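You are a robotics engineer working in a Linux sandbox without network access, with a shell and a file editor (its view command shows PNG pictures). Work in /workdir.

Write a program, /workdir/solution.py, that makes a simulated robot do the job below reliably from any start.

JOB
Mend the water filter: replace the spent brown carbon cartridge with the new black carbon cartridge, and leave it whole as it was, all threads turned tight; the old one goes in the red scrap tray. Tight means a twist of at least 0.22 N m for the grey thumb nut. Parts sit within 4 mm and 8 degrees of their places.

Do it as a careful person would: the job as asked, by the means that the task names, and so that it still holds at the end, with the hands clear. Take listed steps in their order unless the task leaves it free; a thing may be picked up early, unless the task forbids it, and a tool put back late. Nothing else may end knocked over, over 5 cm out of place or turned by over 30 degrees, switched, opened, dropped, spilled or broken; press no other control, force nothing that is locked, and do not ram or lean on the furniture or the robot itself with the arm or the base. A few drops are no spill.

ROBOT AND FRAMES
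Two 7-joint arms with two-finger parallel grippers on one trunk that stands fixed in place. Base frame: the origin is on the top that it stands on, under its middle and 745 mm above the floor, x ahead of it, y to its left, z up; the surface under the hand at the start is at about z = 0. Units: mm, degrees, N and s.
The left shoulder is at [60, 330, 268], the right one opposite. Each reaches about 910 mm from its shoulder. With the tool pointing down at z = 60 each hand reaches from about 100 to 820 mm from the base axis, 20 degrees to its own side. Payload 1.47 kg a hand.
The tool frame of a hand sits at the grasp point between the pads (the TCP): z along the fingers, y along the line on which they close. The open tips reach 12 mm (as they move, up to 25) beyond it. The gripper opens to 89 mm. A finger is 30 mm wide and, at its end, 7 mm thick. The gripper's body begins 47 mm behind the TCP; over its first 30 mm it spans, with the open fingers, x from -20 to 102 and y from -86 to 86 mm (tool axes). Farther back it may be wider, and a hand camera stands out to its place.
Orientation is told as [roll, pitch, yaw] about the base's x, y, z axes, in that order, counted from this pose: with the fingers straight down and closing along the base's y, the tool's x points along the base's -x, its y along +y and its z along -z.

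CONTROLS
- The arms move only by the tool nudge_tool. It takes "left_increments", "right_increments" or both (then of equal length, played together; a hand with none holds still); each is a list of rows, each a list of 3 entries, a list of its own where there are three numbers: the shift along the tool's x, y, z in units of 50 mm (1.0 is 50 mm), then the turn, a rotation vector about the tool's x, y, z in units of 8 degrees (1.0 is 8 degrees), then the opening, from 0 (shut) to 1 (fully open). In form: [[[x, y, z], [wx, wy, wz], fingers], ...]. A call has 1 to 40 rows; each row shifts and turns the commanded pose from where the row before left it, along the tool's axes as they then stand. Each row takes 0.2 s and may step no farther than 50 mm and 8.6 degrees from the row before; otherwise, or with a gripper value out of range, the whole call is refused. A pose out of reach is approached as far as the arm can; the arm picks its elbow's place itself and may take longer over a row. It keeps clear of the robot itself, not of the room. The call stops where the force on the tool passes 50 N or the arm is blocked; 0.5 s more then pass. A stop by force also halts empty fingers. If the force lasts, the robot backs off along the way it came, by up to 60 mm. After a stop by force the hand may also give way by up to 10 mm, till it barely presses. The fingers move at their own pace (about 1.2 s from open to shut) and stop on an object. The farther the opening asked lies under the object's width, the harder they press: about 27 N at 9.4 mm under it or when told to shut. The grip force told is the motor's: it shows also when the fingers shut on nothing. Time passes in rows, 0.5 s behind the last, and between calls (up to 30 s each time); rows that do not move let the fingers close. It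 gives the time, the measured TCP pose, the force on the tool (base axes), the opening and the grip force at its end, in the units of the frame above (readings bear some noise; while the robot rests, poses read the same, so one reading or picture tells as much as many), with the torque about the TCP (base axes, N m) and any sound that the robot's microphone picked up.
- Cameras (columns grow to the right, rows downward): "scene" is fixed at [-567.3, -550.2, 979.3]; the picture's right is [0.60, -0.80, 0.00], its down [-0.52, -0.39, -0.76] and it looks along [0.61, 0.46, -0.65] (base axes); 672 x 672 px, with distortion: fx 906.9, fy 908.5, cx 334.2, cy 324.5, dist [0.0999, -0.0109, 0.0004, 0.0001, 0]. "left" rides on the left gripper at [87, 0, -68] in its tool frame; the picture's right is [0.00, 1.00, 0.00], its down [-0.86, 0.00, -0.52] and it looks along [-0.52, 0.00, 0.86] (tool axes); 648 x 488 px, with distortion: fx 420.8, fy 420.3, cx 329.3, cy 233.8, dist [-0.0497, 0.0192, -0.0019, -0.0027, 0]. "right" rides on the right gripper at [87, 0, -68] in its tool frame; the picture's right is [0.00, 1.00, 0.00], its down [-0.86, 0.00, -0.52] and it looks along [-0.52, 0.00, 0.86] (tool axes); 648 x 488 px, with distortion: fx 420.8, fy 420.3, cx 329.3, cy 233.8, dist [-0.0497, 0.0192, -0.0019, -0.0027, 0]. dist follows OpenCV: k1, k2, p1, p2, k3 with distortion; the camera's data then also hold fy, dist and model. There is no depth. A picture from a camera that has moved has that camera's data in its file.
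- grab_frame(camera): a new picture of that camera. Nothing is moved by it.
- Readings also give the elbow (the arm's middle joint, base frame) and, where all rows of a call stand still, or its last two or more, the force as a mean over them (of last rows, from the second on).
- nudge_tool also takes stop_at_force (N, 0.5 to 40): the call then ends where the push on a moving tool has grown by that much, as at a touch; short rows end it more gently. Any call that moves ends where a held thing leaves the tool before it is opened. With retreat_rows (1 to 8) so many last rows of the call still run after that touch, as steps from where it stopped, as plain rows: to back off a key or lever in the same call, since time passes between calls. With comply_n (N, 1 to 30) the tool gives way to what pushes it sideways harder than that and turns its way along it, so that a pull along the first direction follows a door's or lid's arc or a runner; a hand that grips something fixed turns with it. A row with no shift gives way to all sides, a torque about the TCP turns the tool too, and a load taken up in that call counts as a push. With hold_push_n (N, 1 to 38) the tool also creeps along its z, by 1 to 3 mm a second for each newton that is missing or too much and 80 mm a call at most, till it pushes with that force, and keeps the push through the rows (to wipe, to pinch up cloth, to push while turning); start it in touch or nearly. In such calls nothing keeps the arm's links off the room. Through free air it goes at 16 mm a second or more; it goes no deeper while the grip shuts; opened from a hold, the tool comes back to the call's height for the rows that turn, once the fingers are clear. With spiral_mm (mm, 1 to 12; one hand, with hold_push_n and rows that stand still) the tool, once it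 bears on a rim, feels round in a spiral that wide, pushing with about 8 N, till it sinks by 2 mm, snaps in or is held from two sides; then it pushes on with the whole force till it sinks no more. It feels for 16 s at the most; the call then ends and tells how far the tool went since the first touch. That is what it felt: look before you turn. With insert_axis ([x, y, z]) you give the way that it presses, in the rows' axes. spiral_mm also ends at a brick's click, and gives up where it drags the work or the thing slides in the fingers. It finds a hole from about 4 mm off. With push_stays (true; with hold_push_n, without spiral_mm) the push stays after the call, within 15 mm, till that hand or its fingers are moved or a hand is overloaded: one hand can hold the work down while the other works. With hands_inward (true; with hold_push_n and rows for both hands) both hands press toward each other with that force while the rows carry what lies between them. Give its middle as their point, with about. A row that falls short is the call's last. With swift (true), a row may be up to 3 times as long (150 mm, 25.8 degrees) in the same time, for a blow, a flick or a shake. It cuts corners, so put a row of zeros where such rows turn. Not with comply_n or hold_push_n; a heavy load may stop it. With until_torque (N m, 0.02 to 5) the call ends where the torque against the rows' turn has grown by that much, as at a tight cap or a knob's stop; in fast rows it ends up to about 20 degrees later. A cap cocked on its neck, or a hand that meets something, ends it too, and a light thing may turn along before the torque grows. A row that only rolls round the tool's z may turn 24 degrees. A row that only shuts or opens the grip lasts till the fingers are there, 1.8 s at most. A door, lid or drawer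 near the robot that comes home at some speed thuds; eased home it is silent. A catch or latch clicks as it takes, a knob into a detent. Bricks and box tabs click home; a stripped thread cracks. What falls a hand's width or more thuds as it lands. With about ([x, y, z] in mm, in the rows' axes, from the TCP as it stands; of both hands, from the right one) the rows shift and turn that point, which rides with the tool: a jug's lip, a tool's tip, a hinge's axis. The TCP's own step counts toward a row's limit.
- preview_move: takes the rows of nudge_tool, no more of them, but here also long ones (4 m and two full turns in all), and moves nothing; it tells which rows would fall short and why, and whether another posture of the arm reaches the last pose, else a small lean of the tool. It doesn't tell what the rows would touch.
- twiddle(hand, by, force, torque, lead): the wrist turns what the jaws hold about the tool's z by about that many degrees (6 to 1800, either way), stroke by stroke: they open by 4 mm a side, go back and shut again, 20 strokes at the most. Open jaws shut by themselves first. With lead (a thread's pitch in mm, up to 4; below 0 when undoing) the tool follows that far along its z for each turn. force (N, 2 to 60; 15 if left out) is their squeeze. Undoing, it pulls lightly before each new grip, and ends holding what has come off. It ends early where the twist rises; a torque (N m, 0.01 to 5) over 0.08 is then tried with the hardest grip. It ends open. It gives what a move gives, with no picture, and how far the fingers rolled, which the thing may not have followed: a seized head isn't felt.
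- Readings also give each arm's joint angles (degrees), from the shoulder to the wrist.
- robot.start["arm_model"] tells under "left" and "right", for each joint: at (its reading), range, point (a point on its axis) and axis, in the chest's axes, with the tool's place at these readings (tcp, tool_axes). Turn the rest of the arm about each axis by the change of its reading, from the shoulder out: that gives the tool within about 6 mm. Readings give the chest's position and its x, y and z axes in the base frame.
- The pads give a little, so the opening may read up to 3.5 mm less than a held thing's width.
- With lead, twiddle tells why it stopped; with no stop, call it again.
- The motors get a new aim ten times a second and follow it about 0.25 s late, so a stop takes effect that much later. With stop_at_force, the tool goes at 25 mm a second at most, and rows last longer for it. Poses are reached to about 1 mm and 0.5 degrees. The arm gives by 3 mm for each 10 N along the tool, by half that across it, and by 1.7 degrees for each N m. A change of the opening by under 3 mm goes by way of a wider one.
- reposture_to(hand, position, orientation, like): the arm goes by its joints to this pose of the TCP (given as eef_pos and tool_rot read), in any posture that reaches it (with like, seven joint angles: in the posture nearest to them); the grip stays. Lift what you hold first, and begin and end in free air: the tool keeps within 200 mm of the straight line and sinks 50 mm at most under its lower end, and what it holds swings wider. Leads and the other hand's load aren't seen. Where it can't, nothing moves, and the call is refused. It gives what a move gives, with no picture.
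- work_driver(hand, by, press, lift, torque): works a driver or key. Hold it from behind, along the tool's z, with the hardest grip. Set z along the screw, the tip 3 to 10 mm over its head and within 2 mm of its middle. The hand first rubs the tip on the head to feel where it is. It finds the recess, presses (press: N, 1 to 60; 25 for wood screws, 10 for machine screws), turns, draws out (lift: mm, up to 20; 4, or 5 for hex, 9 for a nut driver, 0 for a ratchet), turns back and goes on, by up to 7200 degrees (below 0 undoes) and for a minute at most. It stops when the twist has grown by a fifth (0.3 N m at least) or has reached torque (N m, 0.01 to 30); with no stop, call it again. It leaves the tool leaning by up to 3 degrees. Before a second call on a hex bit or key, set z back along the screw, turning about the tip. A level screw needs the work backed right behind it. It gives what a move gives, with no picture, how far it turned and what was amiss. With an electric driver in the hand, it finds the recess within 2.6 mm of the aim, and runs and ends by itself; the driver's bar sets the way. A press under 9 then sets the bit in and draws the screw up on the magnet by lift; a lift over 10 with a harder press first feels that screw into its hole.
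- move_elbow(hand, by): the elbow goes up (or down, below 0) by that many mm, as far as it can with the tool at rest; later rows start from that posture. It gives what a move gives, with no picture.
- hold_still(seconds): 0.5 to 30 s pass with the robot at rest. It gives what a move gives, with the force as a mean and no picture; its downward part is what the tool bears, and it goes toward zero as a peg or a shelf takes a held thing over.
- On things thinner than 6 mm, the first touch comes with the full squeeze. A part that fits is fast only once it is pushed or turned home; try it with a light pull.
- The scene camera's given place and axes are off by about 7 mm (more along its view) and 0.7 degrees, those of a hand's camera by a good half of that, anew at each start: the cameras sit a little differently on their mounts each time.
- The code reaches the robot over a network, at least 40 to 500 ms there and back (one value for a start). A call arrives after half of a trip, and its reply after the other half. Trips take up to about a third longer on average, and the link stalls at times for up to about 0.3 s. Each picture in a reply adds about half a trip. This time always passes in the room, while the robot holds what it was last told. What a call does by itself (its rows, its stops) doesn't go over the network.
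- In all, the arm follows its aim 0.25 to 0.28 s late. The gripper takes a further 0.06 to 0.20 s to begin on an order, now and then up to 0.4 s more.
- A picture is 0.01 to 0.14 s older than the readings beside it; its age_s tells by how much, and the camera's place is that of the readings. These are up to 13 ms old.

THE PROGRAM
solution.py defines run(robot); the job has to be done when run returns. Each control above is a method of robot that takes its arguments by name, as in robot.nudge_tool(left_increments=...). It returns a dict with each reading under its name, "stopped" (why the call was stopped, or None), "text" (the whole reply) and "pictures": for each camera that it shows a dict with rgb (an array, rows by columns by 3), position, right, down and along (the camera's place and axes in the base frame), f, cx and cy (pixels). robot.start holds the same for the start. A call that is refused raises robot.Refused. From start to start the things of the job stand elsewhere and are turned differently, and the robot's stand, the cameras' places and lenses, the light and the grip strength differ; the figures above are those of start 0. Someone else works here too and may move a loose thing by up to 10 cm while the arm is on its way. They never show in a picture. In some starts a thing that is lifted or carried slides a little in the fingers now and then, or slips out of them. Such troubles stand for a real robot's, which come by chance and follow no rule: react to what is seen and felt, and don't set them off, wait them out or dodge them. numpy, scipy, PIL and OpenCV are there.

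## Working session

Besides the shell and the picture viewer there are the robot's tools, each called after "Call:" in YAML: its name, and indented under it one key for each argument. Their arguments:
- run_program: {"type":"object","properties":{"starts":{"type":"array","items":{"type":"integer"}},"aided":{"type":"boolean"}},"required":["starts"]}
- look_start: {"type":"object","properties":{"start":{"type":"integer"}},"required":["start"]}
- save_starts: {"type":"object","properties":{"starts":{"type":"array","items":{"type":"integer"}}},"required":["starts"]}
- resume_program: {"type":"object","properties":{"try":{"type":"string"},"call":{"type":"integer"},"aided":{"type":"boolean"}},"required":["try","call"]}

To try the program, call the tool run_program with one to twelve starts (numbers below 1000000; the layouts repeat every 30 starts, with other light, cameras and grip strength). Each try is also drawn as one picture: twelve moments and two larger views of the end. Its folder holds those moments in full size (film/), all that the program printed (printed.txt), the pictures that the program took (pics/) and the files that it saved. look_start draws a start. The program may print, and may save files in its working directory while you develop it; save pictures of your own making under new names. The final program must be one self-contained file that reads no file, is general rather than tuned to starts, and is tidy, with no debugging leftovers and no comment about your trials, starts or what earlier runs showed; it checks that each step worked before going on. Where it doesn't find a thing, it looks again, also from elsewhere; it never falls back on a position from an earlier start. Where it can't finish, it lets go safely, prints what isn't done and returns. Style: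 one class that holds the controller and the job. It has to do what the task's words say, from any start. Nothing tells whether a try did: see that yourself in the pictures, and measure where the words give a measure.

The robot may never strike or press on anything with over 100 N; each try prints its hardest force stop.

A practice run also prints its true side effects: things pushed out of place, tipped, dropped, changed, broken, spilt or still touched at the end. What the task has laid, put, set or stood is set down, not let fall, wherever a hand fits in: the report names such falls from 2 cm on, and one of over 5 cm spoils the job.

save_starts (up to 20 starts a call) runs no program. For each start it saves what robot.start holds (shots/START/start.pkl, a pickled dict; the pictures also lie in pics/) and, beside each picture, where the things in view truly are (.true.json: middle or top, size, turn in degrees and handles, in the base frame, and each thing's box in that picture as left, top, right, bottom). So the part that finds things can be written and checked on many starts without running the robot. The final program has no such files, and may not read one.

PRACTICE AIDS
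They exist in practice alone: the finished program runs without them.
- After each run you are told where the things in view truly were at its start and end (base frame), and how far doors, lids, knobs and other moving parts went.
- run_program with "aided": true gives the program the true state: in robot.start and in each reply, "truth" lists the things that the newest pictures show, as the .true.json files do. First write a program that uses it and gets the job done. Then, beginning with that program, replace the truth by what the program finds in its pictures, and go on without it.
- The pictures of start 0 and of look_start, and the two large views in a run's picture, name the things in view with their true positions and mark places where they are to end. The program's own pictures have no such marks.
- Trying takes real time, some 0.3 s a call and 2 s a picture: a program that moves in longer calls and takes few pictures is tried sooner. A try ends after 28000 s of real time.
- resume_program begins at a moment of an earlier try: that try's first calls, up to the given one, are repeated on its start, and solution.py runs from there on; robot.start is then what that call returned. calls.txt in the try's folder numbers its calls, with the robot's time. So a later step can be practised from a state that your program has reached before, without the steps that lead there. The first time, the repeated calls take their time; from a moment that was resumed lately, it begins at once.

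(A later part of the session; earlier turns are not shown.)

```bash
cd /workdir && sed -n 420,860p main.py
```

```text
    def paths(self, goal):
        """Chains of close poses that lead to the goal: the direct one first, then some that turn elsewhere."""
        def leg(first, last):
            change = last - first
            count = int(max(np.linalg.norm(change[:2]) / 14, np.linalg.norm(change[3:]) / 3.5)) + 1
            return [first + change * share for share in np.arange(1, count + 1) / count]

        if np.linalg.norm(goal[:2] - self.pose[:2]) < 40 and abs(goal[4] - self.pose[4]) < 5:
            yield [self.pose] + leg(self.pose, goal)
        first, last = self.off_shoulder(self.pose), self.off_shoulder(goal)
        upright = np.array([1, 1, 1, 1, 0])
        hub_in, hub_out = np.r_[HUB[:3], first[3:]], np.r_[HUB[:3], last[3:]]
        for stops in ([], [np.r_[first[:3], last[3:]]], [np.r_[last[:3], first[3:]]], [hub_in, hub_out],
                      [first * upright, last * upright], [pose * upright for pose in (first, hub_in, hub_out, last)]):
            across = [pose for ends in zip([first] + stops, stops + [last]) for pose in leg(*ends)]
            yield [self.pose] + leg(self.pose, first) + [self.off_shoulder(pose) for pose in across] + leg(last, goal)

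    def route(self, path, chart, floor):
        """The path, lifted to a floor and over whatever the chart holds; None if there is no way over.
        A hand that stands too near a wall has its first steps to get away from it."""
        way, goal = np.array(path), path[-1]
        shape = np.vstack([self.hand_shape(self.opening), self.hand_shape(self.width())])
        need = np.array([max(floor, pose[2] + self.headroom(pose, shape, chart)) for pose in way])
        need[:4][need[:4] > NO_WAY / 2] = UNSEEN_HEIGHT
        need[0], need[-1] = max(need[0], self.pose[2]), max(need[-1], goal[2])
        need = np.minimum(np.maximum.accumulate(need), np.maximum.accumulate(need[::-1])[::-1])
        apart = np.abs(np.subtract.outer(np.arange(len(way)), np.arange(len(way))))
        way[:, 2] = np.max(need - 14 * np.maximum(apart - 2, 0), axis=1)
        if way[:, 2].max() > 480:
            return None
        climb = [way[0]] * 2 if way[0, 2] > self.pose[2] + 2 else []
        return climb + list(way[2:-1:2]) + [way[-1]] * (2 if way[-1, 2] > goal[2] + 2 else 1) + [goal]

    def travel(self, goal, then=None):
        """Go to the goal if the arm can get there, and from there to the pose then. The empty hand stays high."""
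        self.raise_elbow()
        relief = self.relief()
        cruise = 0.0 if self.held else min(max(self.pose[2], goal[2]), 250.0)
        for margin, floor in ((20, cruise), (8, 0.0)):
            chart = cv2.dilate(relief, disc(margin))
            for way in filter(None, (self.route(path, chart, floor) for path in self.paths(goal))):
                clear, possible = self.preview(way + ([] if then is None else [then]))
                if clear or not possible:
                    return clear and self.follow(way)
        return False

    def follow(self, way):
        """Go along a way; where something stops the arm, go back to where it began."""
        start = self.pose
        if self.move(*way, **BRISK):
            self.raise_elbow()
            return True
        if self.reading["stopped"]:
            self.bumps += 1
            passed = np.argmin(np.linalg.norm(np.array(way) - self.pose, axis=1))
            self.move(*way[:passed][::-1], start)
            if self.bumps > 2:
                raise RuntimeError("something unseen is in the arm's way")
        return False

    def hover(self, ways, height=None):
        """Bring the hand over the best of some ranked poses that the arm can get to, by a height
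        or else clear of everything; returns that pose, or None."""
        poses = []
        for _, pose in ways:
            if len(poses) < 12 and all(np.any(np.abs(pose - other) > (45, 45, 45, 14, 8)) for other in poses):
                poses.append(pose)
        shape, chart = self.hand_shape(self.opening), cv2.dilate(self.relief(), disc(8))
        for again in (False, True):
            if poses and (not again or self.untangle()):
                for pose in poses:
                    if self.travel(pose + (height or max(self.headroom(pose, shape, chart), 30)) * RISE, then=pose):
                        return pose
        return None

    def untangle(self):
        """Give an arm that has wound itself up its plain posture back; tells whether it had."""
        if abs(self.reading["right_joint angles"][2]) < 100 or not self.travel(HUB):
            return False
        self.reposture("right", HUB)
        return True

    def parking_places(self, name):
        """Free places for a part, out of the way of the work that is still to come, best first."""
        spec = PARTS[name]
        sites = [("old", self.axis + PARTS["old"].seat * UP, "blue"), ("old", self.tray, None)]
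        if "new" in self.lying:
            sites.append(("new", self.lying["new"], "new"))
        kept = [np.zeros((1, 3))]
        for other, place, without in sites:
            for _, pose in self.grasps(other, place, LEAN, self.charts(without))[:1]:
                kept.append(self.body(pose, self.hand_shape(74)))
        kept = np.vstack(kept)
        kept = kept[kept[:, 2] < spec.height + 20, :2]
        charts = self.charts()
        bare = cv2.distanceTransform((self.relief() == 0).astype(np.uint8), cv2.DIST_L2, 5) * CELL - spec.radius
        spots = GRID[::4, ::4][(bare[::4, ::4] > 10) & (GRID[::4, ::4, 0] > 70)]
        gaps = np.linalg.norm(spots[:, None] - kept, axis=2).min(axis=1) - spec.radius
        merits = (np.minimum(lookup(bare, spots), 36) + np.minimum(gaps, 36)
                  - 0.08 * np.linalg.norm(spots - self.axis[:2], axis=1))
        ranked = []
        for index in np.argsort(-merits)[:200:2]:
            place = np.r_[spots[index], 0.0]
            ranked += [(merits[index] + merit, place) for merit, _ in self.grasps(name, place, spec.lean, charts)[:1]]
        places = []
        for _, place in best_first(ranked):
            if all(np.linalg.norm(place - other) > 60 for other in places):
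                places.append(place)
        return places[:5]

    # ---------------------------------------------------------------- seeing

    def photo(self):
        self.play(self.still())
        self.check_hold()
        return self.developed(self.robot.grab_frame(camera="right")["pictures"]["right"])

    @staticmethod
    def developed(picture):
        rgb = picture["rgb"].astype(np.float32) / 255
        axes = np.array([picture["right"], picture["down"], picture["along"]], float).T
        return SimpleNamespace(
            soft=cv2.GaussianBlur(np.sqrt(rgb), (0, 0), 0.7),
            hsv=cv2.split(cv2.cvtColor(cv2.GaussianBlur(rgb, (0, 0), 0.9), cv2.COLOR_RGB2HSV)),
            place=np.array(picture["position"], float), axes=Rotation.from_matrix(axes).as_matrix(),
            focal=np.array([picture["f"], picture["fy"]]), centre=np.array([picture["cx"], picture["cy"]]),
            lens=np.array(picture["dist"], float), size=np.array(rgb.shape[1::-1]), colours={})

    def project(self, view, points, mount=None):
        """Pixels of points; mount is the shift and turn by which the camera sits off its given place."""
        mount = self.mount if mount is None else mount
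        local = ((points - view.place) @ view.axes - mount[:3]) @ turned(mount[3:])
        x, y = (np.clip(local[..., k] / np.maximum(local[..., 2], 1.0), -1.5, 1.5) for k in (0, 1))
        k1, k2, p1, p2, k3 = view.lens
        r2 = x * x + y * y
        gain = 1 + r2 * (k1 + r2 * (k2 + r2 * k3))
        bent = [x * gain + 2 * p1 * x * y + p2 * (r2 + 2 * x * x), y * gain + p1 * (r2 + 2 * y * y) + 2 * p2 * x * y]
        return np.stack(bent, -1) * view.focal + view.centre

    @staticmethod
    def in_picture(view, pixels):
        return np.all((pixels > 3) & (pixels < view.size - 4), axis=-1)

    def in_sight(self, view, pixels):
        """Which pixels lie in the picture but not in its lower corners, where the open fingers show."""
        slant = (pixels - view.centre) / view.focal
        return self.in_picture(view, pixels) & ((np.abs(slant[..., 0]) < 0.32) | (slant[..., 1] < 0.15))

    @staticmethod
    def colour(view, name):
        """How well each pixel matches a colour, from 0 to 1."""
        if name not in view.colours:
            hue, sat, value = view.hsv
            warm = ramp(hue, 12, 18) * ramp(hue, 44, 38)
            plain = (warm > 0.5) & (sat > 0.26) & (sat < 0.6) & (value > 0.15)
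            wood, light = (np.median(sat[plain]), np.median(value[plain])) if plain.any() else (0.38, 0.65)
            richer = sat - wood - 0.1 * ramp(value, light, 0.6 * light)
            match = {
                "wood": lambda: warm * ramp(sat, 0.6 * wood, 0.76 * wood) * ramp(value, 0.1, 0.18),
                "red": lambda: ramp(np.abs(wrapped(hue - 3)), 14, 10) * ramp(sat, 0.35, 0.5) * ramp(value, 0.1, 0.18),
                "green": lambda: ramp(np.abs(hue - 110), 45, 35) * ramp(sat, 0.08, 0.16) * ramp(value, 0.08, 0.14),
                "yellow": lambda: ramp(hue, 35, 39) * ramp(hue, 68, 60) * ramp(sat, 0.3, 0.42),
                "blue": lambda: ramp(hue, 180, 195) * ramp(hue, 245, 232) * ramp(sat, 0.12, 0.25),
                "white": lambda: ramp(sat, 0.9 * wood, 0.5 * wood) * ramp(value, 0.25, 0.4),
                "grey": lambda: ramp(sat, 0.8 * wood, 0.47 * wood) * ramp(value, 0.08, 0.16),
                "black": lambda: np.maximum(ramp(value, 0.28, 0.16), ramp(sat, 0.28, 0.18) * ramp(value, 0.6, 0.48)),
                "orange": lambda: warm * ramp(sat, wood + 0.12, wood + 0.35) * ramp(value, 0.2, 0.45),
                "brown": lambda: warm * ramp(richer, 0.03, 0.16) * ramp(sat * value, 0.56, 0.42),
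                "any": lambda: np.zeros_like(hue),
            }[name]()
            view.colours[name] = match.astype(np.float32)
        return view.colours[name]

    def cover(self, view, colour, points):
        """The share of a colour at each point, and 0 outside the picture."""
        pixels = self.project(view, points)
        return sample(self.colour(view, colour), pixels) * self.in_picture(view, pixels)

    def outline(self, view, rings, origin, axes, mount, count=64):
        """Points of a round body (in its own frame) along its outline, and the outline's outward normals."""
        circle = toward(np.arange(0.0, 360.0, 3.0))
        points = np.vstack([radius * circle + height * UP for radius, height in rings])
        pixels = self.project(view, origin + points @ axes.T, mount)
        hull = cv2.convexHull(pixels.astype(np.float32), returnPoints=False).ravel()
        hull = np.r_[hull, hull[0]]
        steps = np.diff(pixels[hull], axis=0)
        lengths = np.linalg.norm(steps, axis=1) + 1e-9
        arc = np.r_[0, np.cumsum(lengths)]
        at = (np.arange(count) + 0.5) * arc[-1] / count
        side = np.searchsorted(arc, at) - 1
        share = ((at - arc[side]) / lengths[side])[:, None]
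        normals = steps[side][:, ::-1] * (1, -1) / lengths[side, None]
        return points[hull[side]] * (1 - share) + points[hull[side + 1]] * share, normals

    def edges(self, view, colour, pixels, normals, span):
        """The best edge within span pixels along each normal, and whether there is one."""
        along = np.arange(-span - 2, span + 2.01, 0.5)
        lines = pixels[:, None] + along[:, None] * normals[:, None]
        shades, along = sample(view.soft, lines), along[4:-4]
        slope = np.linalg.norm(shades[:, 2:] - shades[:, :-2], axis=2)[:, 3:-3]
        merit = slope * np.exp(-0.5 * (along / span) ** 2)
        if colour != "any":
            match = sample(self.colour(view, colour), lines)
            merit *= np.clip(match[:, :-8] - match[:, 8:], 0, 1) + 0.15 * match[:, :-8]
        merit = merit[:, 1:-1] * (slope[:, 1:-1] >= np.maximum(slope[:, 2:], slope[:, :-2]))
        line, best = np.arange(len(pixels)), np.argmax(merit, axis=1)
        before, peak, after = (slope[line, best + k] for k in range(3))
        offset = along[best + 1] + 0.25 * (before - after) / np.minimum(before - 2 * peak + after, -1e-6)
        return pixels + offset[:, None] * normals, (merit[line, best] > 0.004) & self.in_picture(view, pixels)

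    def fit(self, sights, model, spread, spans=(5.0, 2.5, 1.2, 0.8)):
        """Fit outlines to edges. sights: pairs of a view and the sections that it shows;
        model(x) gives the body's origin, its axes and the camera's mount; spread is how far each x may be from 0.
        Returns x and the share of each outline that lies on an edge."""
        def misses(x):
            origin, axes, mount = model(x)
            return [np.sum((self.project(view, origin + points @ axes.T, mount) - found) * normals, axis=1)
                    for view, points, normals, found in matches]

        x = np.zeros(len(spread))
        for span in spans:
            origin, axes, mount = model(x)
            matches, shown, scale = [], [], 0.6
            for view, sections in sights:
                for colour, rings in sections:
                    points, normals = self.outline(view, rings, origin, axes, mount)
                    placed = origin + points @ axes.T
                    pixels = self.project(view, placed, mount)
                    reach = max(3, round(span * view.focal[0] / np.linalg.norm(placed.mean(axis=0) - view.place)))
                    found, good = self.edges(view, colour, pixels, normals, reach)
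                    matches.append((view, points[good], normals[good], found[good]))
                    shown.append(max(self.in_picture(view, pixels).sum(), len(pixels) / 2))
                    scale = max(scale, reach / 5)
            x = least_squares(lambda x: np.concatenate(misses(x) + [x / spread]), x,
                              loss="cauchy", f_scale=scale, max_nfev=12).x
        return x, np.array([np.sum(np.abs(miss) < 1.5) for miss in misses(x)]) / shown

    def contrast(self, view, sections, places):
        """How much more a body at each place would have its colour inside its outline than around it."""
        away = (places - view.place) * (1, 1, 0)
        away /= np.linalg.norm(away, axis=1, keepdims=True) + 1e-9
        frames = np.stack([away, np.cross(UP, away), np.broadcast_to(UP, away.shape)], axis=1)
        far = toward(np.linspace(-90.0, 90.0, 7))
        total = 0
        for colour, rings in sections:
            radius, low, high = max(r for r, _ in rings), rings[0][1], rings[-1][1]
            inner = np.vstack([0.8 * radius * far + (high - 1) * UP, -0.85 * radius * far + (low + 2) * UP])
            outer = np.vstack([(radius + 4) * far + (high + 2) * UP, -(radius + 4) * far + (low - 2) * UP])
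            inside, around = (self.cover(view, colour, places[:, None] + ring @ frames) for ring in (inner, outer))
            total = total + inside.mean(axis=1) - around.mean(axis=1)
        return total / len(sections)

    def sharpness(self, view, sections, placings):
        """How well a body's outlines lie on edges, from 0 to 1, for each of its placings (origin, axes)."""
        origins, frames = (np.array(column) for column in zip(*placings))
        total = 0
        for _, rings in sections:
            points, normals = self.outline(view, rings, *placings[len(placings) // 2], self.mount)
            pixels = self.project(view, origins[:, None] + points @ frames.transpose(0, 2, 1))
            step = sample(view.soft, pixels + 1.5 * normals) - sample(view.soft, pixels - 1.5 * normals)
            total = total + (np.tanh(np.linalg.norm(step, axis=-1) / 0.08) * self.in_picture(view, pixels)).mean(axis=1)
        return total / len(sections)

    def locate(self, view, sections, guess, radius, sure=0.7, taken=None):
        """Where a body stands upright within a radius of a guess, off the taken cells, with outlines
        at least so sharp; None if the picture doesn't show it."""
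        coloured = [section for section in sections if section[0] != "any"]
        places = guess + square(radius, 2.0 if radius < 60 else 4.0)
        places = places[self.in_picture(view, self.project(view, places + sections[0][1][-1][1] * UP))]
        if taken is not None:
            places = places[~lookup(taken, places)]
        if not len(places):
            return None
        scores = np.concatenate([self.contrast(view, coloured, places[k:k + 20000])
                                 for k in range(0, len(places), 20000)])
        starts = [guess]
        while len(starts) < 6 and scores.max() > 0.1:
            starts.append(places[np.argmax(scores)])
            scores[np.linalg.norm(places - starts[-1], axis=1) < 12] = 0
        best, best_merit = None, sure + 0.38
        self.debug = []
        for start in starts:
            near = start + square(8, 1.0)
            start = near[np.argmax(self.sharpness(view, sections, [(place, LEVEL) for place in near]))]
            x, _ = self.fit([(view, sections)], lambda x: (start + np.r_[x, 0], LEVEL, self.mount),
                            np.array([2.0, 2.0]), (1.2, 0.8))
            place = start + np.r_[x, 0]
            sharp = self.sharpness(view, sections, [(place, LEVEL)])[0]
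            merit = sharp + self.contrast(view, coloured, place[None])[0]
            self.debug.append((place, sharp, merit - sharp))
            if sharp > sure and merit > best_merit:
                best, best_merit = place, merit
        return best

    @staticmethod
    def sections(name, lift=0.0):
        """The outlines by which a part is known: its coloured body first, then the circles on its top."""
        spec = PARTS[name]
        return [(colour, [(radius, height + lift) for radius, height in rings])
                for colour, rings in [(spec.colour, spec.rings)] + [("any", [mark]) for mark in spec.marks]]

    def filter_sections(self):
        """The outlines by which the filter is known, as far as it is built up."""
        names = [name for name in ("cap", "housing") if name in self.stack] or self.stack[-1:]
        return [self.sections(name, self.seats[name])[0] for name in names] + [BASE]

    def bare_rod(self):
        top = PARTS[self.stack[-1]]
        return "any", [(4.0, top.seat + top.height), (4.0, ROD_TOP)]

    def find_filter(self, view, radius=130):
        axis = self.locate(view, self.filter_sections(), self.axis, radius, sure=0.58)
        if axis is not None and "nut" not in self.stack:
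            x, _ = self.fit([(view, [BASE, self.bare_rod()])], lambda x: (axis + np.r_[x, 0], LEVEL, self.mount),
                            np.array([2.0, 2.0]), (2.0, 1.2, 0.8))
            axis = axis + np.r_[x, 0]
        return axis

    def find_part(self, view, name, guess, radius):
        """Where a part stands: on the filter at the guess's height, or else on the table or in a tray."""
        if name in self.stack:
            return self.locate(view, self.sections(name), guess, radius)
        relief = self.relief(name)
        taken = (relief > self.ground) & (relief > 30)
        for floor in sorted((0.0, TRAY_FLOOR), key=lambda floor: abs(floor - guess[2])):
            place = self.locate(view, self.sections(name), np.r_[guess[:2], floor], radius, taken=taken)
            if place is not None:
                tray = max(self.around(view, colour, name, place) for colour in ("red", "green"))
                if (tray > 0.5) == (floor > 0):
                    return place
        return None

    def around(self, view, colour, name, place):
        """The share of a colour on the ground just before a part at a place, as the camera sees it."""
        arc = toward(bearing(view.place - place) + np.arange(-80.0, 81.0, 10.0))
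        return self.cover(view, colour, place + np.stack([(PARTS[name].radius + gap) * arc for gap in (3, 6)])).mean()

    def tray_in(self, view, colour):
        """The corners of the tray of that colour, if the picture shows all of it."""
        mask = self.cover(view, colour, np.dstack([GRID, np.full(GRID.shape[:2], 10.0)])) > 0.5
        mask = cv2.morphologyEx(mask.astype(np.uint8), cv2.MORPH_CLOSE, disc(8))
        for contour in cv2.findContours(mask, cv2.RETR_EXTERNAL, cv2.CHAIN_APPROX_SIMPLE)[0]:
            box = cv2.minAreaRect(contour)
            if all(abs(side * CELL - 128) < 14 for side in box[1]):
                return CORNER + CELL * cv2.boxPoints(box)[:, ::-1]
        return None

    def find_tray(self, view):
        corners = self.tray_in(view, "red")
        return None if corners is None else np.r_[corners.mean(axis=0), TRAY_FLOOR]

    def find_spout(self, views):
        """The direction of the spout: where its bend lies on edges in all views."""
        directions = np.arange(-180.0, 180.0, 3.0)
        bend = np.array([(65, z) for z in range(60, 101, 8)] + [(r, 108) for r in range(70, 100, 4)], float)
        points = self.axis + toward(directions)[:, None] * bend[:, :1] + bend[:, 1:] * UP
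        strength = []
        for view in views:
            slope = np.hypot(*(np.linalg.norm(cv2.Sobel(view.soft, -1, k, 1 - k), axis=2) for k in (0, 1)))
            pixels = self.project(view, points)
            slope = sample(cv2.GaussianBlur(np.minimum(slope, 0.4), (0, 0), 2), pixels)
            strength.append(np.where(self.in_picture(view, pixels), slope, 0.15))
        strength = np.median(strength, axis=0)
        return directions[np.argmax(strength.mean(axis=1) + np.percentile(strength, 20, axis=1))]

    def chart_ground(self, views):
        """Bare wood is free, trays are low, the leaflet ahead rises from its front edge, the rest is tall."""
        table = np.dstack([GRID, np.zeros(GRID.shape[:2])])
        free, trays = np.zeros((2,) + GRID.shape[:2], np.uint8)
        for view in views:
            free |= self.cover(view, "wood", table) > 0.5
            for colour in ("red", "green"):
                patch = (self.cover(view, colour, table + 10 * UP) > 0.5).astype(np.uint8)
                for contour in cv2.findContours(patch, cv2.RETR_EXTERNAL, cv2.CHAIN_APPROX_SIMPLE)[0]:
                    if 3000 < cv2.contourArea(contour) * CELL ** 2 < 22000:
                        cv2.fillConvexPoly(trays, cv2.convexHull(contour), 1)
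        free = cv2.morphologyEx(free | trays, cv2.MORPH_OPEN, disc(8))
        for place, radius in [(self.axis, 80)] + [(p, PARTS[n].radius + 14) for n, p in self.lying.items()]:
            free |= within(place, radius)
        free = cv2.morphologyEx(free, cv2.MORPH_CLOSE, disc(14))
        _, labels, sizes, _ = cv2.connectedComponentsWithStats(1 - free)
        blocked = (free == 0) & (sizes[labels, cv2.CC_STAT_AREA] * CELL ** 2 > 8000)
        behind = np.cumsum(np.cumsum(blocked & (GRID[..., 0] > 280), axis=0) > 0, axis=0) * CELL
        ground = np.where(blocked, UNSEEN_HEIGHT, TRAY_RIM * trays)
        ground[blocked & (within(SHOULDER, 110) | within(np.array([-100.0, -100.0]), 260))] = 16
        self.ground = np.where(behind > 0, np.minimum(20 + 2.4 * behind, UNSEEN_HEIGHT), ground).astype(np.float32)

    def look_over(self, place, height, aside=0.0):
        """Bring the hand to where its camera looks down on a place, its heading changed by aside at least."""
        shape, relief = self.hand_shape(FULL_OPENING), self.relief()
        chart = cv2.dilate(relief, disc(20))
        choices = []
        for heading in bearing(place[:2] - SHOULDER) + np.arange(-90.0, 91.0, 30.0):
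            change = abs(heading - self.pose[3])
            for back, lean in ((0, 0), (45, 0), (90, 0), (135, 0), (0, -31), (-60, -31)):
                pose = np.r_[place[:2] + back * toward(heading)[:2], height + abs(back) / 2, heading, lean]
                extra = max(0.0, self.headroom(pose, shape, chart))
                if change >= aside and self.strain(pose) < 0.8 and extra < 150:
                    pose += extra * RISE
                    sight = np.linspace(place + 10 * UP, pose[:3] + hand_axes(pose) @ CAMERA, 30)[2:]
                    hidden = np.any(lookup(relief, sight) > sight[:, 2])
                    choices.append((abs(back) - 3 * lean + extra + 0.2 * change + 150 * hidden, pose))
                    break
        choices.sort(key=lambda choice: choice[0])
        return any(self.travel(pose) for _, pose in choices[:3])

    def search(self, finder, place, height, label=None):
        """Look for a thing: first where it should be, then from farther off, then over the whole table.
        A thing with a label has to be found; for another one the result may be None."""
        approaches = [lambda: self.look_over(place, height), lambda: self.look_over(place, height + 90, aside=85)]
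        approaches += [lambda pose=pose: self.travel(pose) for pose in SURVEY]
        for approach in approaches:
            if not self.held:
                self.opening = FULL_OPENING
            found = finder(self.photo()) if approach() else None
            if found is not None:
                return found
        if label:
            raise RuntimeError(f"the {label} is not to be found")
        return None

    def sight_filter(self):
        self.axis = self.search(self.find_filter, self.axis, 250.0, "filter")

    def sight_part(self, name):
        guess = self.lying.pop(name)
        place = self.search(lambda view: self.find_part(view, name, guess, 300), guess, PARTS[name].height + 150.0)
        if place is None:
            self.sight_fallen(name, guess)
        else:
            self.lying[name] = place

    def survey(self):
        views = [self.photo() for pose in SURVEY if self.move(pose, **BRISK)]
        middle = np.array([180.0, -60.0, 0.0])
        lid = self.sections("housing", PARTS["housing"].seat)[:1]
        sightings = (self.locate(view, lid, middle, 300, sure=0.5) for view in views[::-1])
        self.axis = next((axis for axis in sightings if axis is not None), None)
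        if self.axis is None:
            self.axis = self.search(lambda view: self.locate(view, lid, middle, 300, sure=0.5), middle, 330.0, "filter")
        self.chart_ground(views)
```

```bash
cd /workdir && sed -n 860,1240p main.py
```

```text
        self.chart_ground(views)
        close_views = self.calibrate()
        self.spout = self.find_spout(views + close_views)
        self.chart_ground(views)
        trays = [tray for tray in map(self.find_tray, views) if tray is not None]
        self.tray = trays[-1] if trays else self.search(self.find_tray, middle, 330.0, "red tray")
        sightings = (self.find_part(view, "new", middle, 330) for view in views)
        self.lying["new"] = next((place for place in sightings if place is not None), middle)
        if self.lying["new"] is middle:
            self.sight_part("new")
        self.chart_ground(views)

    def calibrate(self):
        """Find the filter's axis and how the camera sits on the hand, from views all around the filter."""
        for _ in range(3):
            low, high = self.sweep(250.0)
            poses = [np.r_[self.axis[:2], z, low + share * (high - low), lean] for share, z, lean in
                     ((0.9, 320, -8), (0.95, 245, 0), (0.65, 245, 0), (0.5, 225, 22), (0.35, 245, 0), (0.05, 245, 0))]
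            views = [self.photo() for pose in poses if self.travel(pose)]
            if len(views) >= 3:
                x, support = self.fit([(view, self.filter_sections()) for view in views],
                                      lambda x: (self.axis + np.r_[x[6:], 0], LEVEL, x[:6]),
                                      np.array([4, 4, 5, 0.5, 0.5, 0.5, 10, 10]), (14, 9, 5, 2.5, 1.2, 0.8, 0.8))
                if support.reshape(len(views), -1)[:, 1].min() > 0.45:
                    self.mount, self.axis = x[:6], self.axis + np.r_[x[6:], 0]
                    return views
            self.sight_filter()
        raise RuntimeError("the views of the filter do not agree")

    def sweep(self, height):
        """The widest range of headings through which the upright hand can turn over the filter."""
        chart = cv2.dilate(self.relief("blue"), disc(14))
        shape = self.hand_shape(60)
        headings = bearing(self.axis[:2] - SHOULDER) + np.arange(-135.0, 136.0, 5.0)
        runs = [[]]
        for heading in headings:
            points = self.body(np.r_[self.axis[:2], height, heading, 0], shape)
            if np.all(points[:, 2] > lookup(chart, points) + 5):
                runs[-1].append(heading)
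            else:
                runs.append([])
        run = max(runs, key=len)
        if len(run) < 8:
            raise RuntimeError("there is no room to turn the hand over the filter")
        return run[0], run[-1]

    def measure_hold(self, view):
        """See whether the held part has sunk or tipped between the fingers."""
        point, axes = self.measured()
        sections = self.sections(self.held.name)
        foot, grip_axes = self.held.foot, self.held.axes
        pads = np.array([0.0, 0.0, 18.0])

        def slid(x):
            pitch = turned([0, x[1], 0])
            return pads + pitch @ (foot - pads) - x[0] * grip_axes[:, 2], pitch @ grip_axes

        def model(x):
            new_foot, new_axes = slid(x)
            return point + axes @ new_foot, axes @ new_axes, self.mount

        pitches = np.arange(-20.0, 21.0) if PARTS[self.held.name].radius > 20 else np.zeros(1)
        trials = np.stack(np.meshgrid(np.arange(-12.0, 12.5, 0.5), pitches), -1).reshape(-1, 2)
        sharp = self.sharpness(view, sections, [model(x)[:2] for x in trials])
        merit = sharp - 0.006 * np.abs(trials[:, 0]) - 0.003 * np.abs(trials[:, 1])
        self.debug = trials[np.argmax(merit)], merit.max(), merit[len(merit) // 2]
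        if merit.max() > max(0.6, merit[len(merit) // 2] + 0.04):
            self.held.foot, self.held.axes = slid(trials[np.argmax(merit)])

    # ---------------------------------------------------------------- handling

    def carrying_lean(self):
        """The lean at which the held part is upright."""
        upright = self.held.axes[:, 2]
        return np.degrees(np.arctan2(-upright[0], -upright[2]))

    def carrying_pose(self, place):
        """The pose in which the held part stands upright with its underside at a place."""
        pose = np.r_[place, self.pose[3], self.carrying_lean()]
        pose[:3] -= hand_axes(pose) @ self.held.foot
        return pose

    def foot(self):
        point, axes = self.measured()
        return point + axes @ self.held.foot

    def downward(self):
        """Straight down, in the tool's axes."""
        return (-hand_axes(self.pose)[2]).tolist()

    def feel_down(self, depth, force=4.0):
        """Lower the hand until it touches something; tells whether it did."""
        return not self.move(self.pose - depth * RISE, pace=5.0, stop_at_force=force)

    def rise(self, height):
        """Lift the hand; where the folded arm cannot go straight up, it goes a little outward too."""
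        goal = self.pose + height * RISE
        outward = np.r_[toward(bearing(goal[:2] - SHOULDER)), 0, 0]
        return self.move(goal, pace=10.0) or not self.reading["stopped"] and self.move(goal + 12 * outward, pace=20.0)

    def feel_for_bore(self, push, width):
        """Press the held part down and let it circle until the rod's tip enters it."""
        self.play(self.still(5), hold_push_n=push, spiral_mm=width, insert_axis=self.downward())
        self.pose = np.r_[self.measured()[0], self.pose[3:]]
        self.check_hold()

    def reach_for(self, name, lean):
        """Put the open fingers around an upright part; returns its place, or None if that cannot be done."""
        spec = PARTS[name]
        on_filter, sighted = name in self.stack, False
        for _ in range(5):
            if on_filter:
                self.sight_filter()
            guess = self.axis + self.seats[name] * UP if on_filter else self.lying[name]
            self.opening = max(spec.width + 18, 70.0)
            height = 45.0 if lean else 60.0
            extra = max(0.0, ROD_TOP + 20 - guess[2] - height) if on_filter else 0.0
            ways = [] if name in self.fallen else self.grasps(name, guess, lean, self.charts(name))
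            if self.hover(ways, height + extra) is None:
                return None
            if extra:
                self.move(self.pose - extra * RISE)
            place = self.find_part(self.photo(), name, guess, 20)
            if place is None and sighted:
                place = guess
            if place is None:
                if not on_filter:
                    self.sight_part(name)
                    sighted = np.linalg.norm(self.lying[name] - guess) < 5
                continue
            sighted = False
            if not on_filter:
                self.lying[name] = place
            if np.linalg.norm(place - guess) > 8:
                continue
            self.opening = spec.width + 18
            grasp = self.grasp_pose(name, place, *self.pose[3:])
            self.move(grasp + (spec.height - spec.tips + 10) * RISE, pace=15.0)
            if self.settle(grasp):
                return place
        return None

    def settle(self, grasp):
        """Lower the open fingers to a grasp; where they meet something, lift them again and tell so."""
        self.trim()
        if not self.feel_down(self.pose[2] - grasp[2]) or self.pose[2] < grasp[2] + 2:
            self.trim()
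            return True
        self.rise(50.0)
        return False

    def squeeze(self, width):
        self.fingers(width - 13)
        return -4.5 < self.width() - width < 2

    @staticmethod
    def holding(name, origin, frame, width, point, axes):
        """How a part sits in a hand at a point with axes, once the fingers have drawn it to their middle."""
        half = PARTS[name].height / 2 * frame[:, 2]
        foot = axes.T @ (origin + half - point) * (1, 0, 1) - axes.T @ half
        return SimpleNamespace(name=name, width=width, foot=foot, axes=axes.T @ frame)

    def take_hold(self, name, origin, frame, width):
        self.held = self.holding(name, origin, frame, width, *self.measured())
        self.lying.pop(name, None)
        self.fallen.pop(name, None)
        self.seats[name] = PARTS[name].seat
        if name in self.stack:
            self.stack.remove(name)

    def pick(self, name, lean):
        """Take an upright part off the filter or the table; tells whether that was done."""
        spec = PARTS[name]
        on_filter = name in self.stack
        for _ in range(3):
            place = self.reach_for(name, lean)
            if place is None:
                return False
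            if self.squeeze(spec.width):
                break
            self.fingers(spec.width + 18)
            self.rise(45.0)
        else:
            return False
        if name == "nut" and on_filter and self.seats[name] == spec.seat:
            place = self.unscrew()
        self.take_hold(name, place, turned([0, 0, self.pose[3]]), spec.width)
        if not (self.move(self.pose + (ROD_TOP + 14 - place[2]) * RISE, pace=10.0) if on_filter else self.rise(36.0)):
            raise RuntimeError(f"the {spec.label} does not come free")
        return True

    def let_go(self):
        self.held = None
        self.fingers(self.width() + 18)
        self.rise(30.0)

    def set_down(self, place, colour):
        """Stand the held part on a place that has to show a colour; tells whether that was done."""
        name = self.held.name
        if self.hover(self.grasps(name, place, self.carrying_lean(), self.charts()), 40.0) is None:
            return False
        view = self.photo()
        self.measure_hold(view)
        if self.around(view, colour, name, place) < 0.7:
            return False
        self.move(self.carrying_pose(place + 15 * UP), pace=12.0)
        if self.feel_down(25.0) and abs(self.foot()[2] - place[2]) < 6:
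            self.lying[name] = np.r_[self.foot()[:2], place[2]]
            self.let_go()
            return True
        self.rise(40.0)
        return False

    def park(self):
        label = PARTS[self.held.name].label
        if not any(self.set_down(place, "wood") for place in self.parking_places(self.held.name)):
            raise RuntimeError(f"there is no free place for the {label}")
        return True

    def scrap(self):
        """Stand the held cartridge in the red tray and see that it is there."""
        spots = [self.tray] + [self.tray + 20 * toward(angle) for angle in np.arange(0.0, 360.0, 60.0)]
        charts = self.charts()
        merits = [top_merit(self.grasps("old", spot, self.carrying_lean(), charts)) for spot in spots]
        merits[0] += 12
        placed = any(self.set_down(spots[k], "red") for k in np.argsort(merits)[:-3:-1])
        if not placed:
            self.park()
        self.tray = self.search(self.find_tray, self.tray, 210.0, "red tray")
        if placed:
            self.sight_part("old")
        return self.lying["old"][2] > 0 and np.linalg.norm(self.lying["old"] - self.tray) < 45

    def aim_at_rod(self):
        """Bring the held part just over the rod's tip, in line with it; tells whether that was done."""
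        name = self.held.name
        for _ in range(3):
            seat = self.axis + PARTS[name].seat * UP
            ways = self.grasps(name, seat, self.carrying_lean(), self.charts("blue"))
            if self.hover(ways, ROD_TOP + 20 - seat[2]) is None:
                return False
            view = self.photo()
            self.measure_hold(view)
            if self.filter_in_place(view):
                self.move(self.carrying_pose(self.axis + (ROD_TOP + 6) * UP), pace=10.0)
                self.trim()
                return True
            self.sight_filter()
        return False

    def filter_in_place(self, view):
        sections = [self.bare_rod()] if PARTS[self.held.name].lean else [BASE]
        x, support = self.fit([(view, sections)], lambda x: (self.axis + np.r_[x, 0], LEVEL, self.mount),
                              np.array([1.0, 1.0]), (2.0, 1.2, 0.8))
        return support.mean() > 0.25 and np.linalg.norm(x) < 2.5

    def slide_down(self, goal):
        """Lower the held part, which is in line with the rod, until it rests at a height; tells whether it does."""
        entry = ROD_TOP - PARTS[self.held.name].mouth
        if entry < ROD_TOP and not self.feel_down(self.foot()[2] - entry - 6):
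            self.trim()
        for force in (3.5, 4.5, 4.5, 5.0, 6.0, 8.0):
            touched = self.feel_down(self.foot()[2] - goal + 6, force)
            height = self.foot()[2]
            if height < goal + 4:
                return touched
            if abs(height - entry) < 5 and force > 4:
                self.feel_for_bore(6.0, 5.0)
                if self.foot()[2] > entry - 2:
                    break
            else:
                self.move(self.pose + np.r_[self.force()[:2] / 7.0, 1.0, 0, 0])
        return False

    def press_on_cap(self):
        seat = PARTS["cap"].seat
        self.feel_down(self.foot()[2] - seat + 4, 3.0)
        self.feel_for_bore(14.0, 4.0)
        return "snap" in self.reading["text"] or abs(self.foot()[2] - seat) < 2.5

    def install(self):
        """Put the held part in its place on the filter; failing that, set it down to be taken anew."""
        name = self.held.name
        for _ in range(2):
            if not self.aim_at_rod():
                break
            if self.press_on_cap() if name == "cap" else self.slide_down(LOOSE_ON_ROD.get(name, PARTS[name].seat)):
                self.stack.append(name)
                if name == "nut":
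                    self.screw_tight()
                self.let_go()
                return True
            self.move(self.pose + (ROD_TOP + 20 - self.foot()[2]) * RISE, pace=10.0)
        self.park()
        return False

    # ---------------------------------------------------------------- the thumb nut

    def stroke(self, heading, turn=24.0, **options):
        """Turn the gripped nut to a heading, following its thread; returns how far it went."""
        start = self.pose.copy()
        goal = start + (heading - start[3]) * np.array([0, 0, PITCH / 360, 1, 0])
        self.move(goal, turn=turn, **options)
        return abs(self.pose[3] - start[3])

    def regrip_nut(self, heading, lift=0.0):
        self.fingers(PARTS["nut"].width + 11)
        self.move(np.r_[self.pose[:3] + lift * UP, heading, 0.0], turn=24.0)
        if not self.squeeze(PARTS["nut"].width):
            raise RuntimeError("the fingers have lost the thumb nut")

    def nut_holds(self):
        """Whether the thread resists a light pull."""
        self.play(self.still(3))
        before = self.force()[2]
        self.move(self.pose + 2.5 * RISE, self.pose + 2.5 * RISE, self.pose + 2.5 * RISE)
        pull = before - self.force()[2]
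        self.move(self.pose - 2.5 * RISE)
        return pull > 1.8

    def stroke_range(self):
        low, high = self.sweep(self.pose[2])
        ends = []
        for end in (low, high):
            for heading in np.linspace(end, self.pose[3], 12):
                if self.preview([np.r_[self.pose[:3], heading, 0.0]])[0]:
                    break
            ends.append(heading)
        if ends[1] - ends[0] < 30:
            raise RuntimeError("the wrist cannot turn the thumb nut")
        return ends

    def unscrew(self):
        """Undo the gripped nut until it is free of the thread; returns the place of its underside."""
        low, high = self.stroke_range()
        start = self.pose[2]
        total = self.stroke(high)
        while total < THREAD_TURN or self.nut_holds():
            if total > 2 * THREAD_TURN:
                raise RuntimeError("the thumb nut does not come off")
            self.regrip_nut(low)
            total += max(self.stroke(high), 20.0)
        return np.r_[self.pose[:2], PARTS["nut"].seat + self.pose[2] - start]

    def screw_tight(self):
        """Run the held nut down its thread until it is snug, then give it the twist that makes it tight."""
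        lift = self.grasp_pose("nut", self.foot(), 0.0, 0.0)[2] - self.measured()[0][2]
        self.held = None
        low, high = self.stroke_range()
        total, snug = 0.0, 0
        while total < 1.5 * THREAD_TURN and snug < 3:
            brisk = THREAD_TURN - 150 - total
            if brisk > 20:
                total += max(self.stroke(max(low, self.pose[3] - brisk), until_torque=0.15), 5.0)
            else:
                total += max(self.stroke(low, turn=6.0, until_torque=0.1), 5.0)
            if self.reading["stopped"] and total > THREAD_TURN - 400:
                snug += 1
                if self.last_twist(low, high):
                    return
                self.regrip_nut(high)
            elif self.pose[3] < low + 5:
                self.regrip_nut(high, lift)
                lift = 0.0
        raise RuntimeError("the thumb nut does not draw tight")

    def last_twist(self, low, high):
        """Tighten the snug nut; tells whether the twist rose to what is asked."""
        if not low + 45 < self.pose[3] < high - 45:
            self.regrip_nut((low + high) / 2)
        self.reading = self.robot.twiddle(hand="right", by=32.0, torque=TIGHT, lead=PITCH)
        self.pose = self.measured_pose() * (1, 1, 1, 1, 0)
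        self.opening = self.width()
        return "rose to the torque" in self.reading["text"]

    # ---------------------------------------------------------------- fallen parts

    @staticmethod
    def shown(view, name, origin, axes):
        """The outlines of a part in any attitude: its coloured body, and the circles on the face that it shows."""
        spec = PARTS[name]
```

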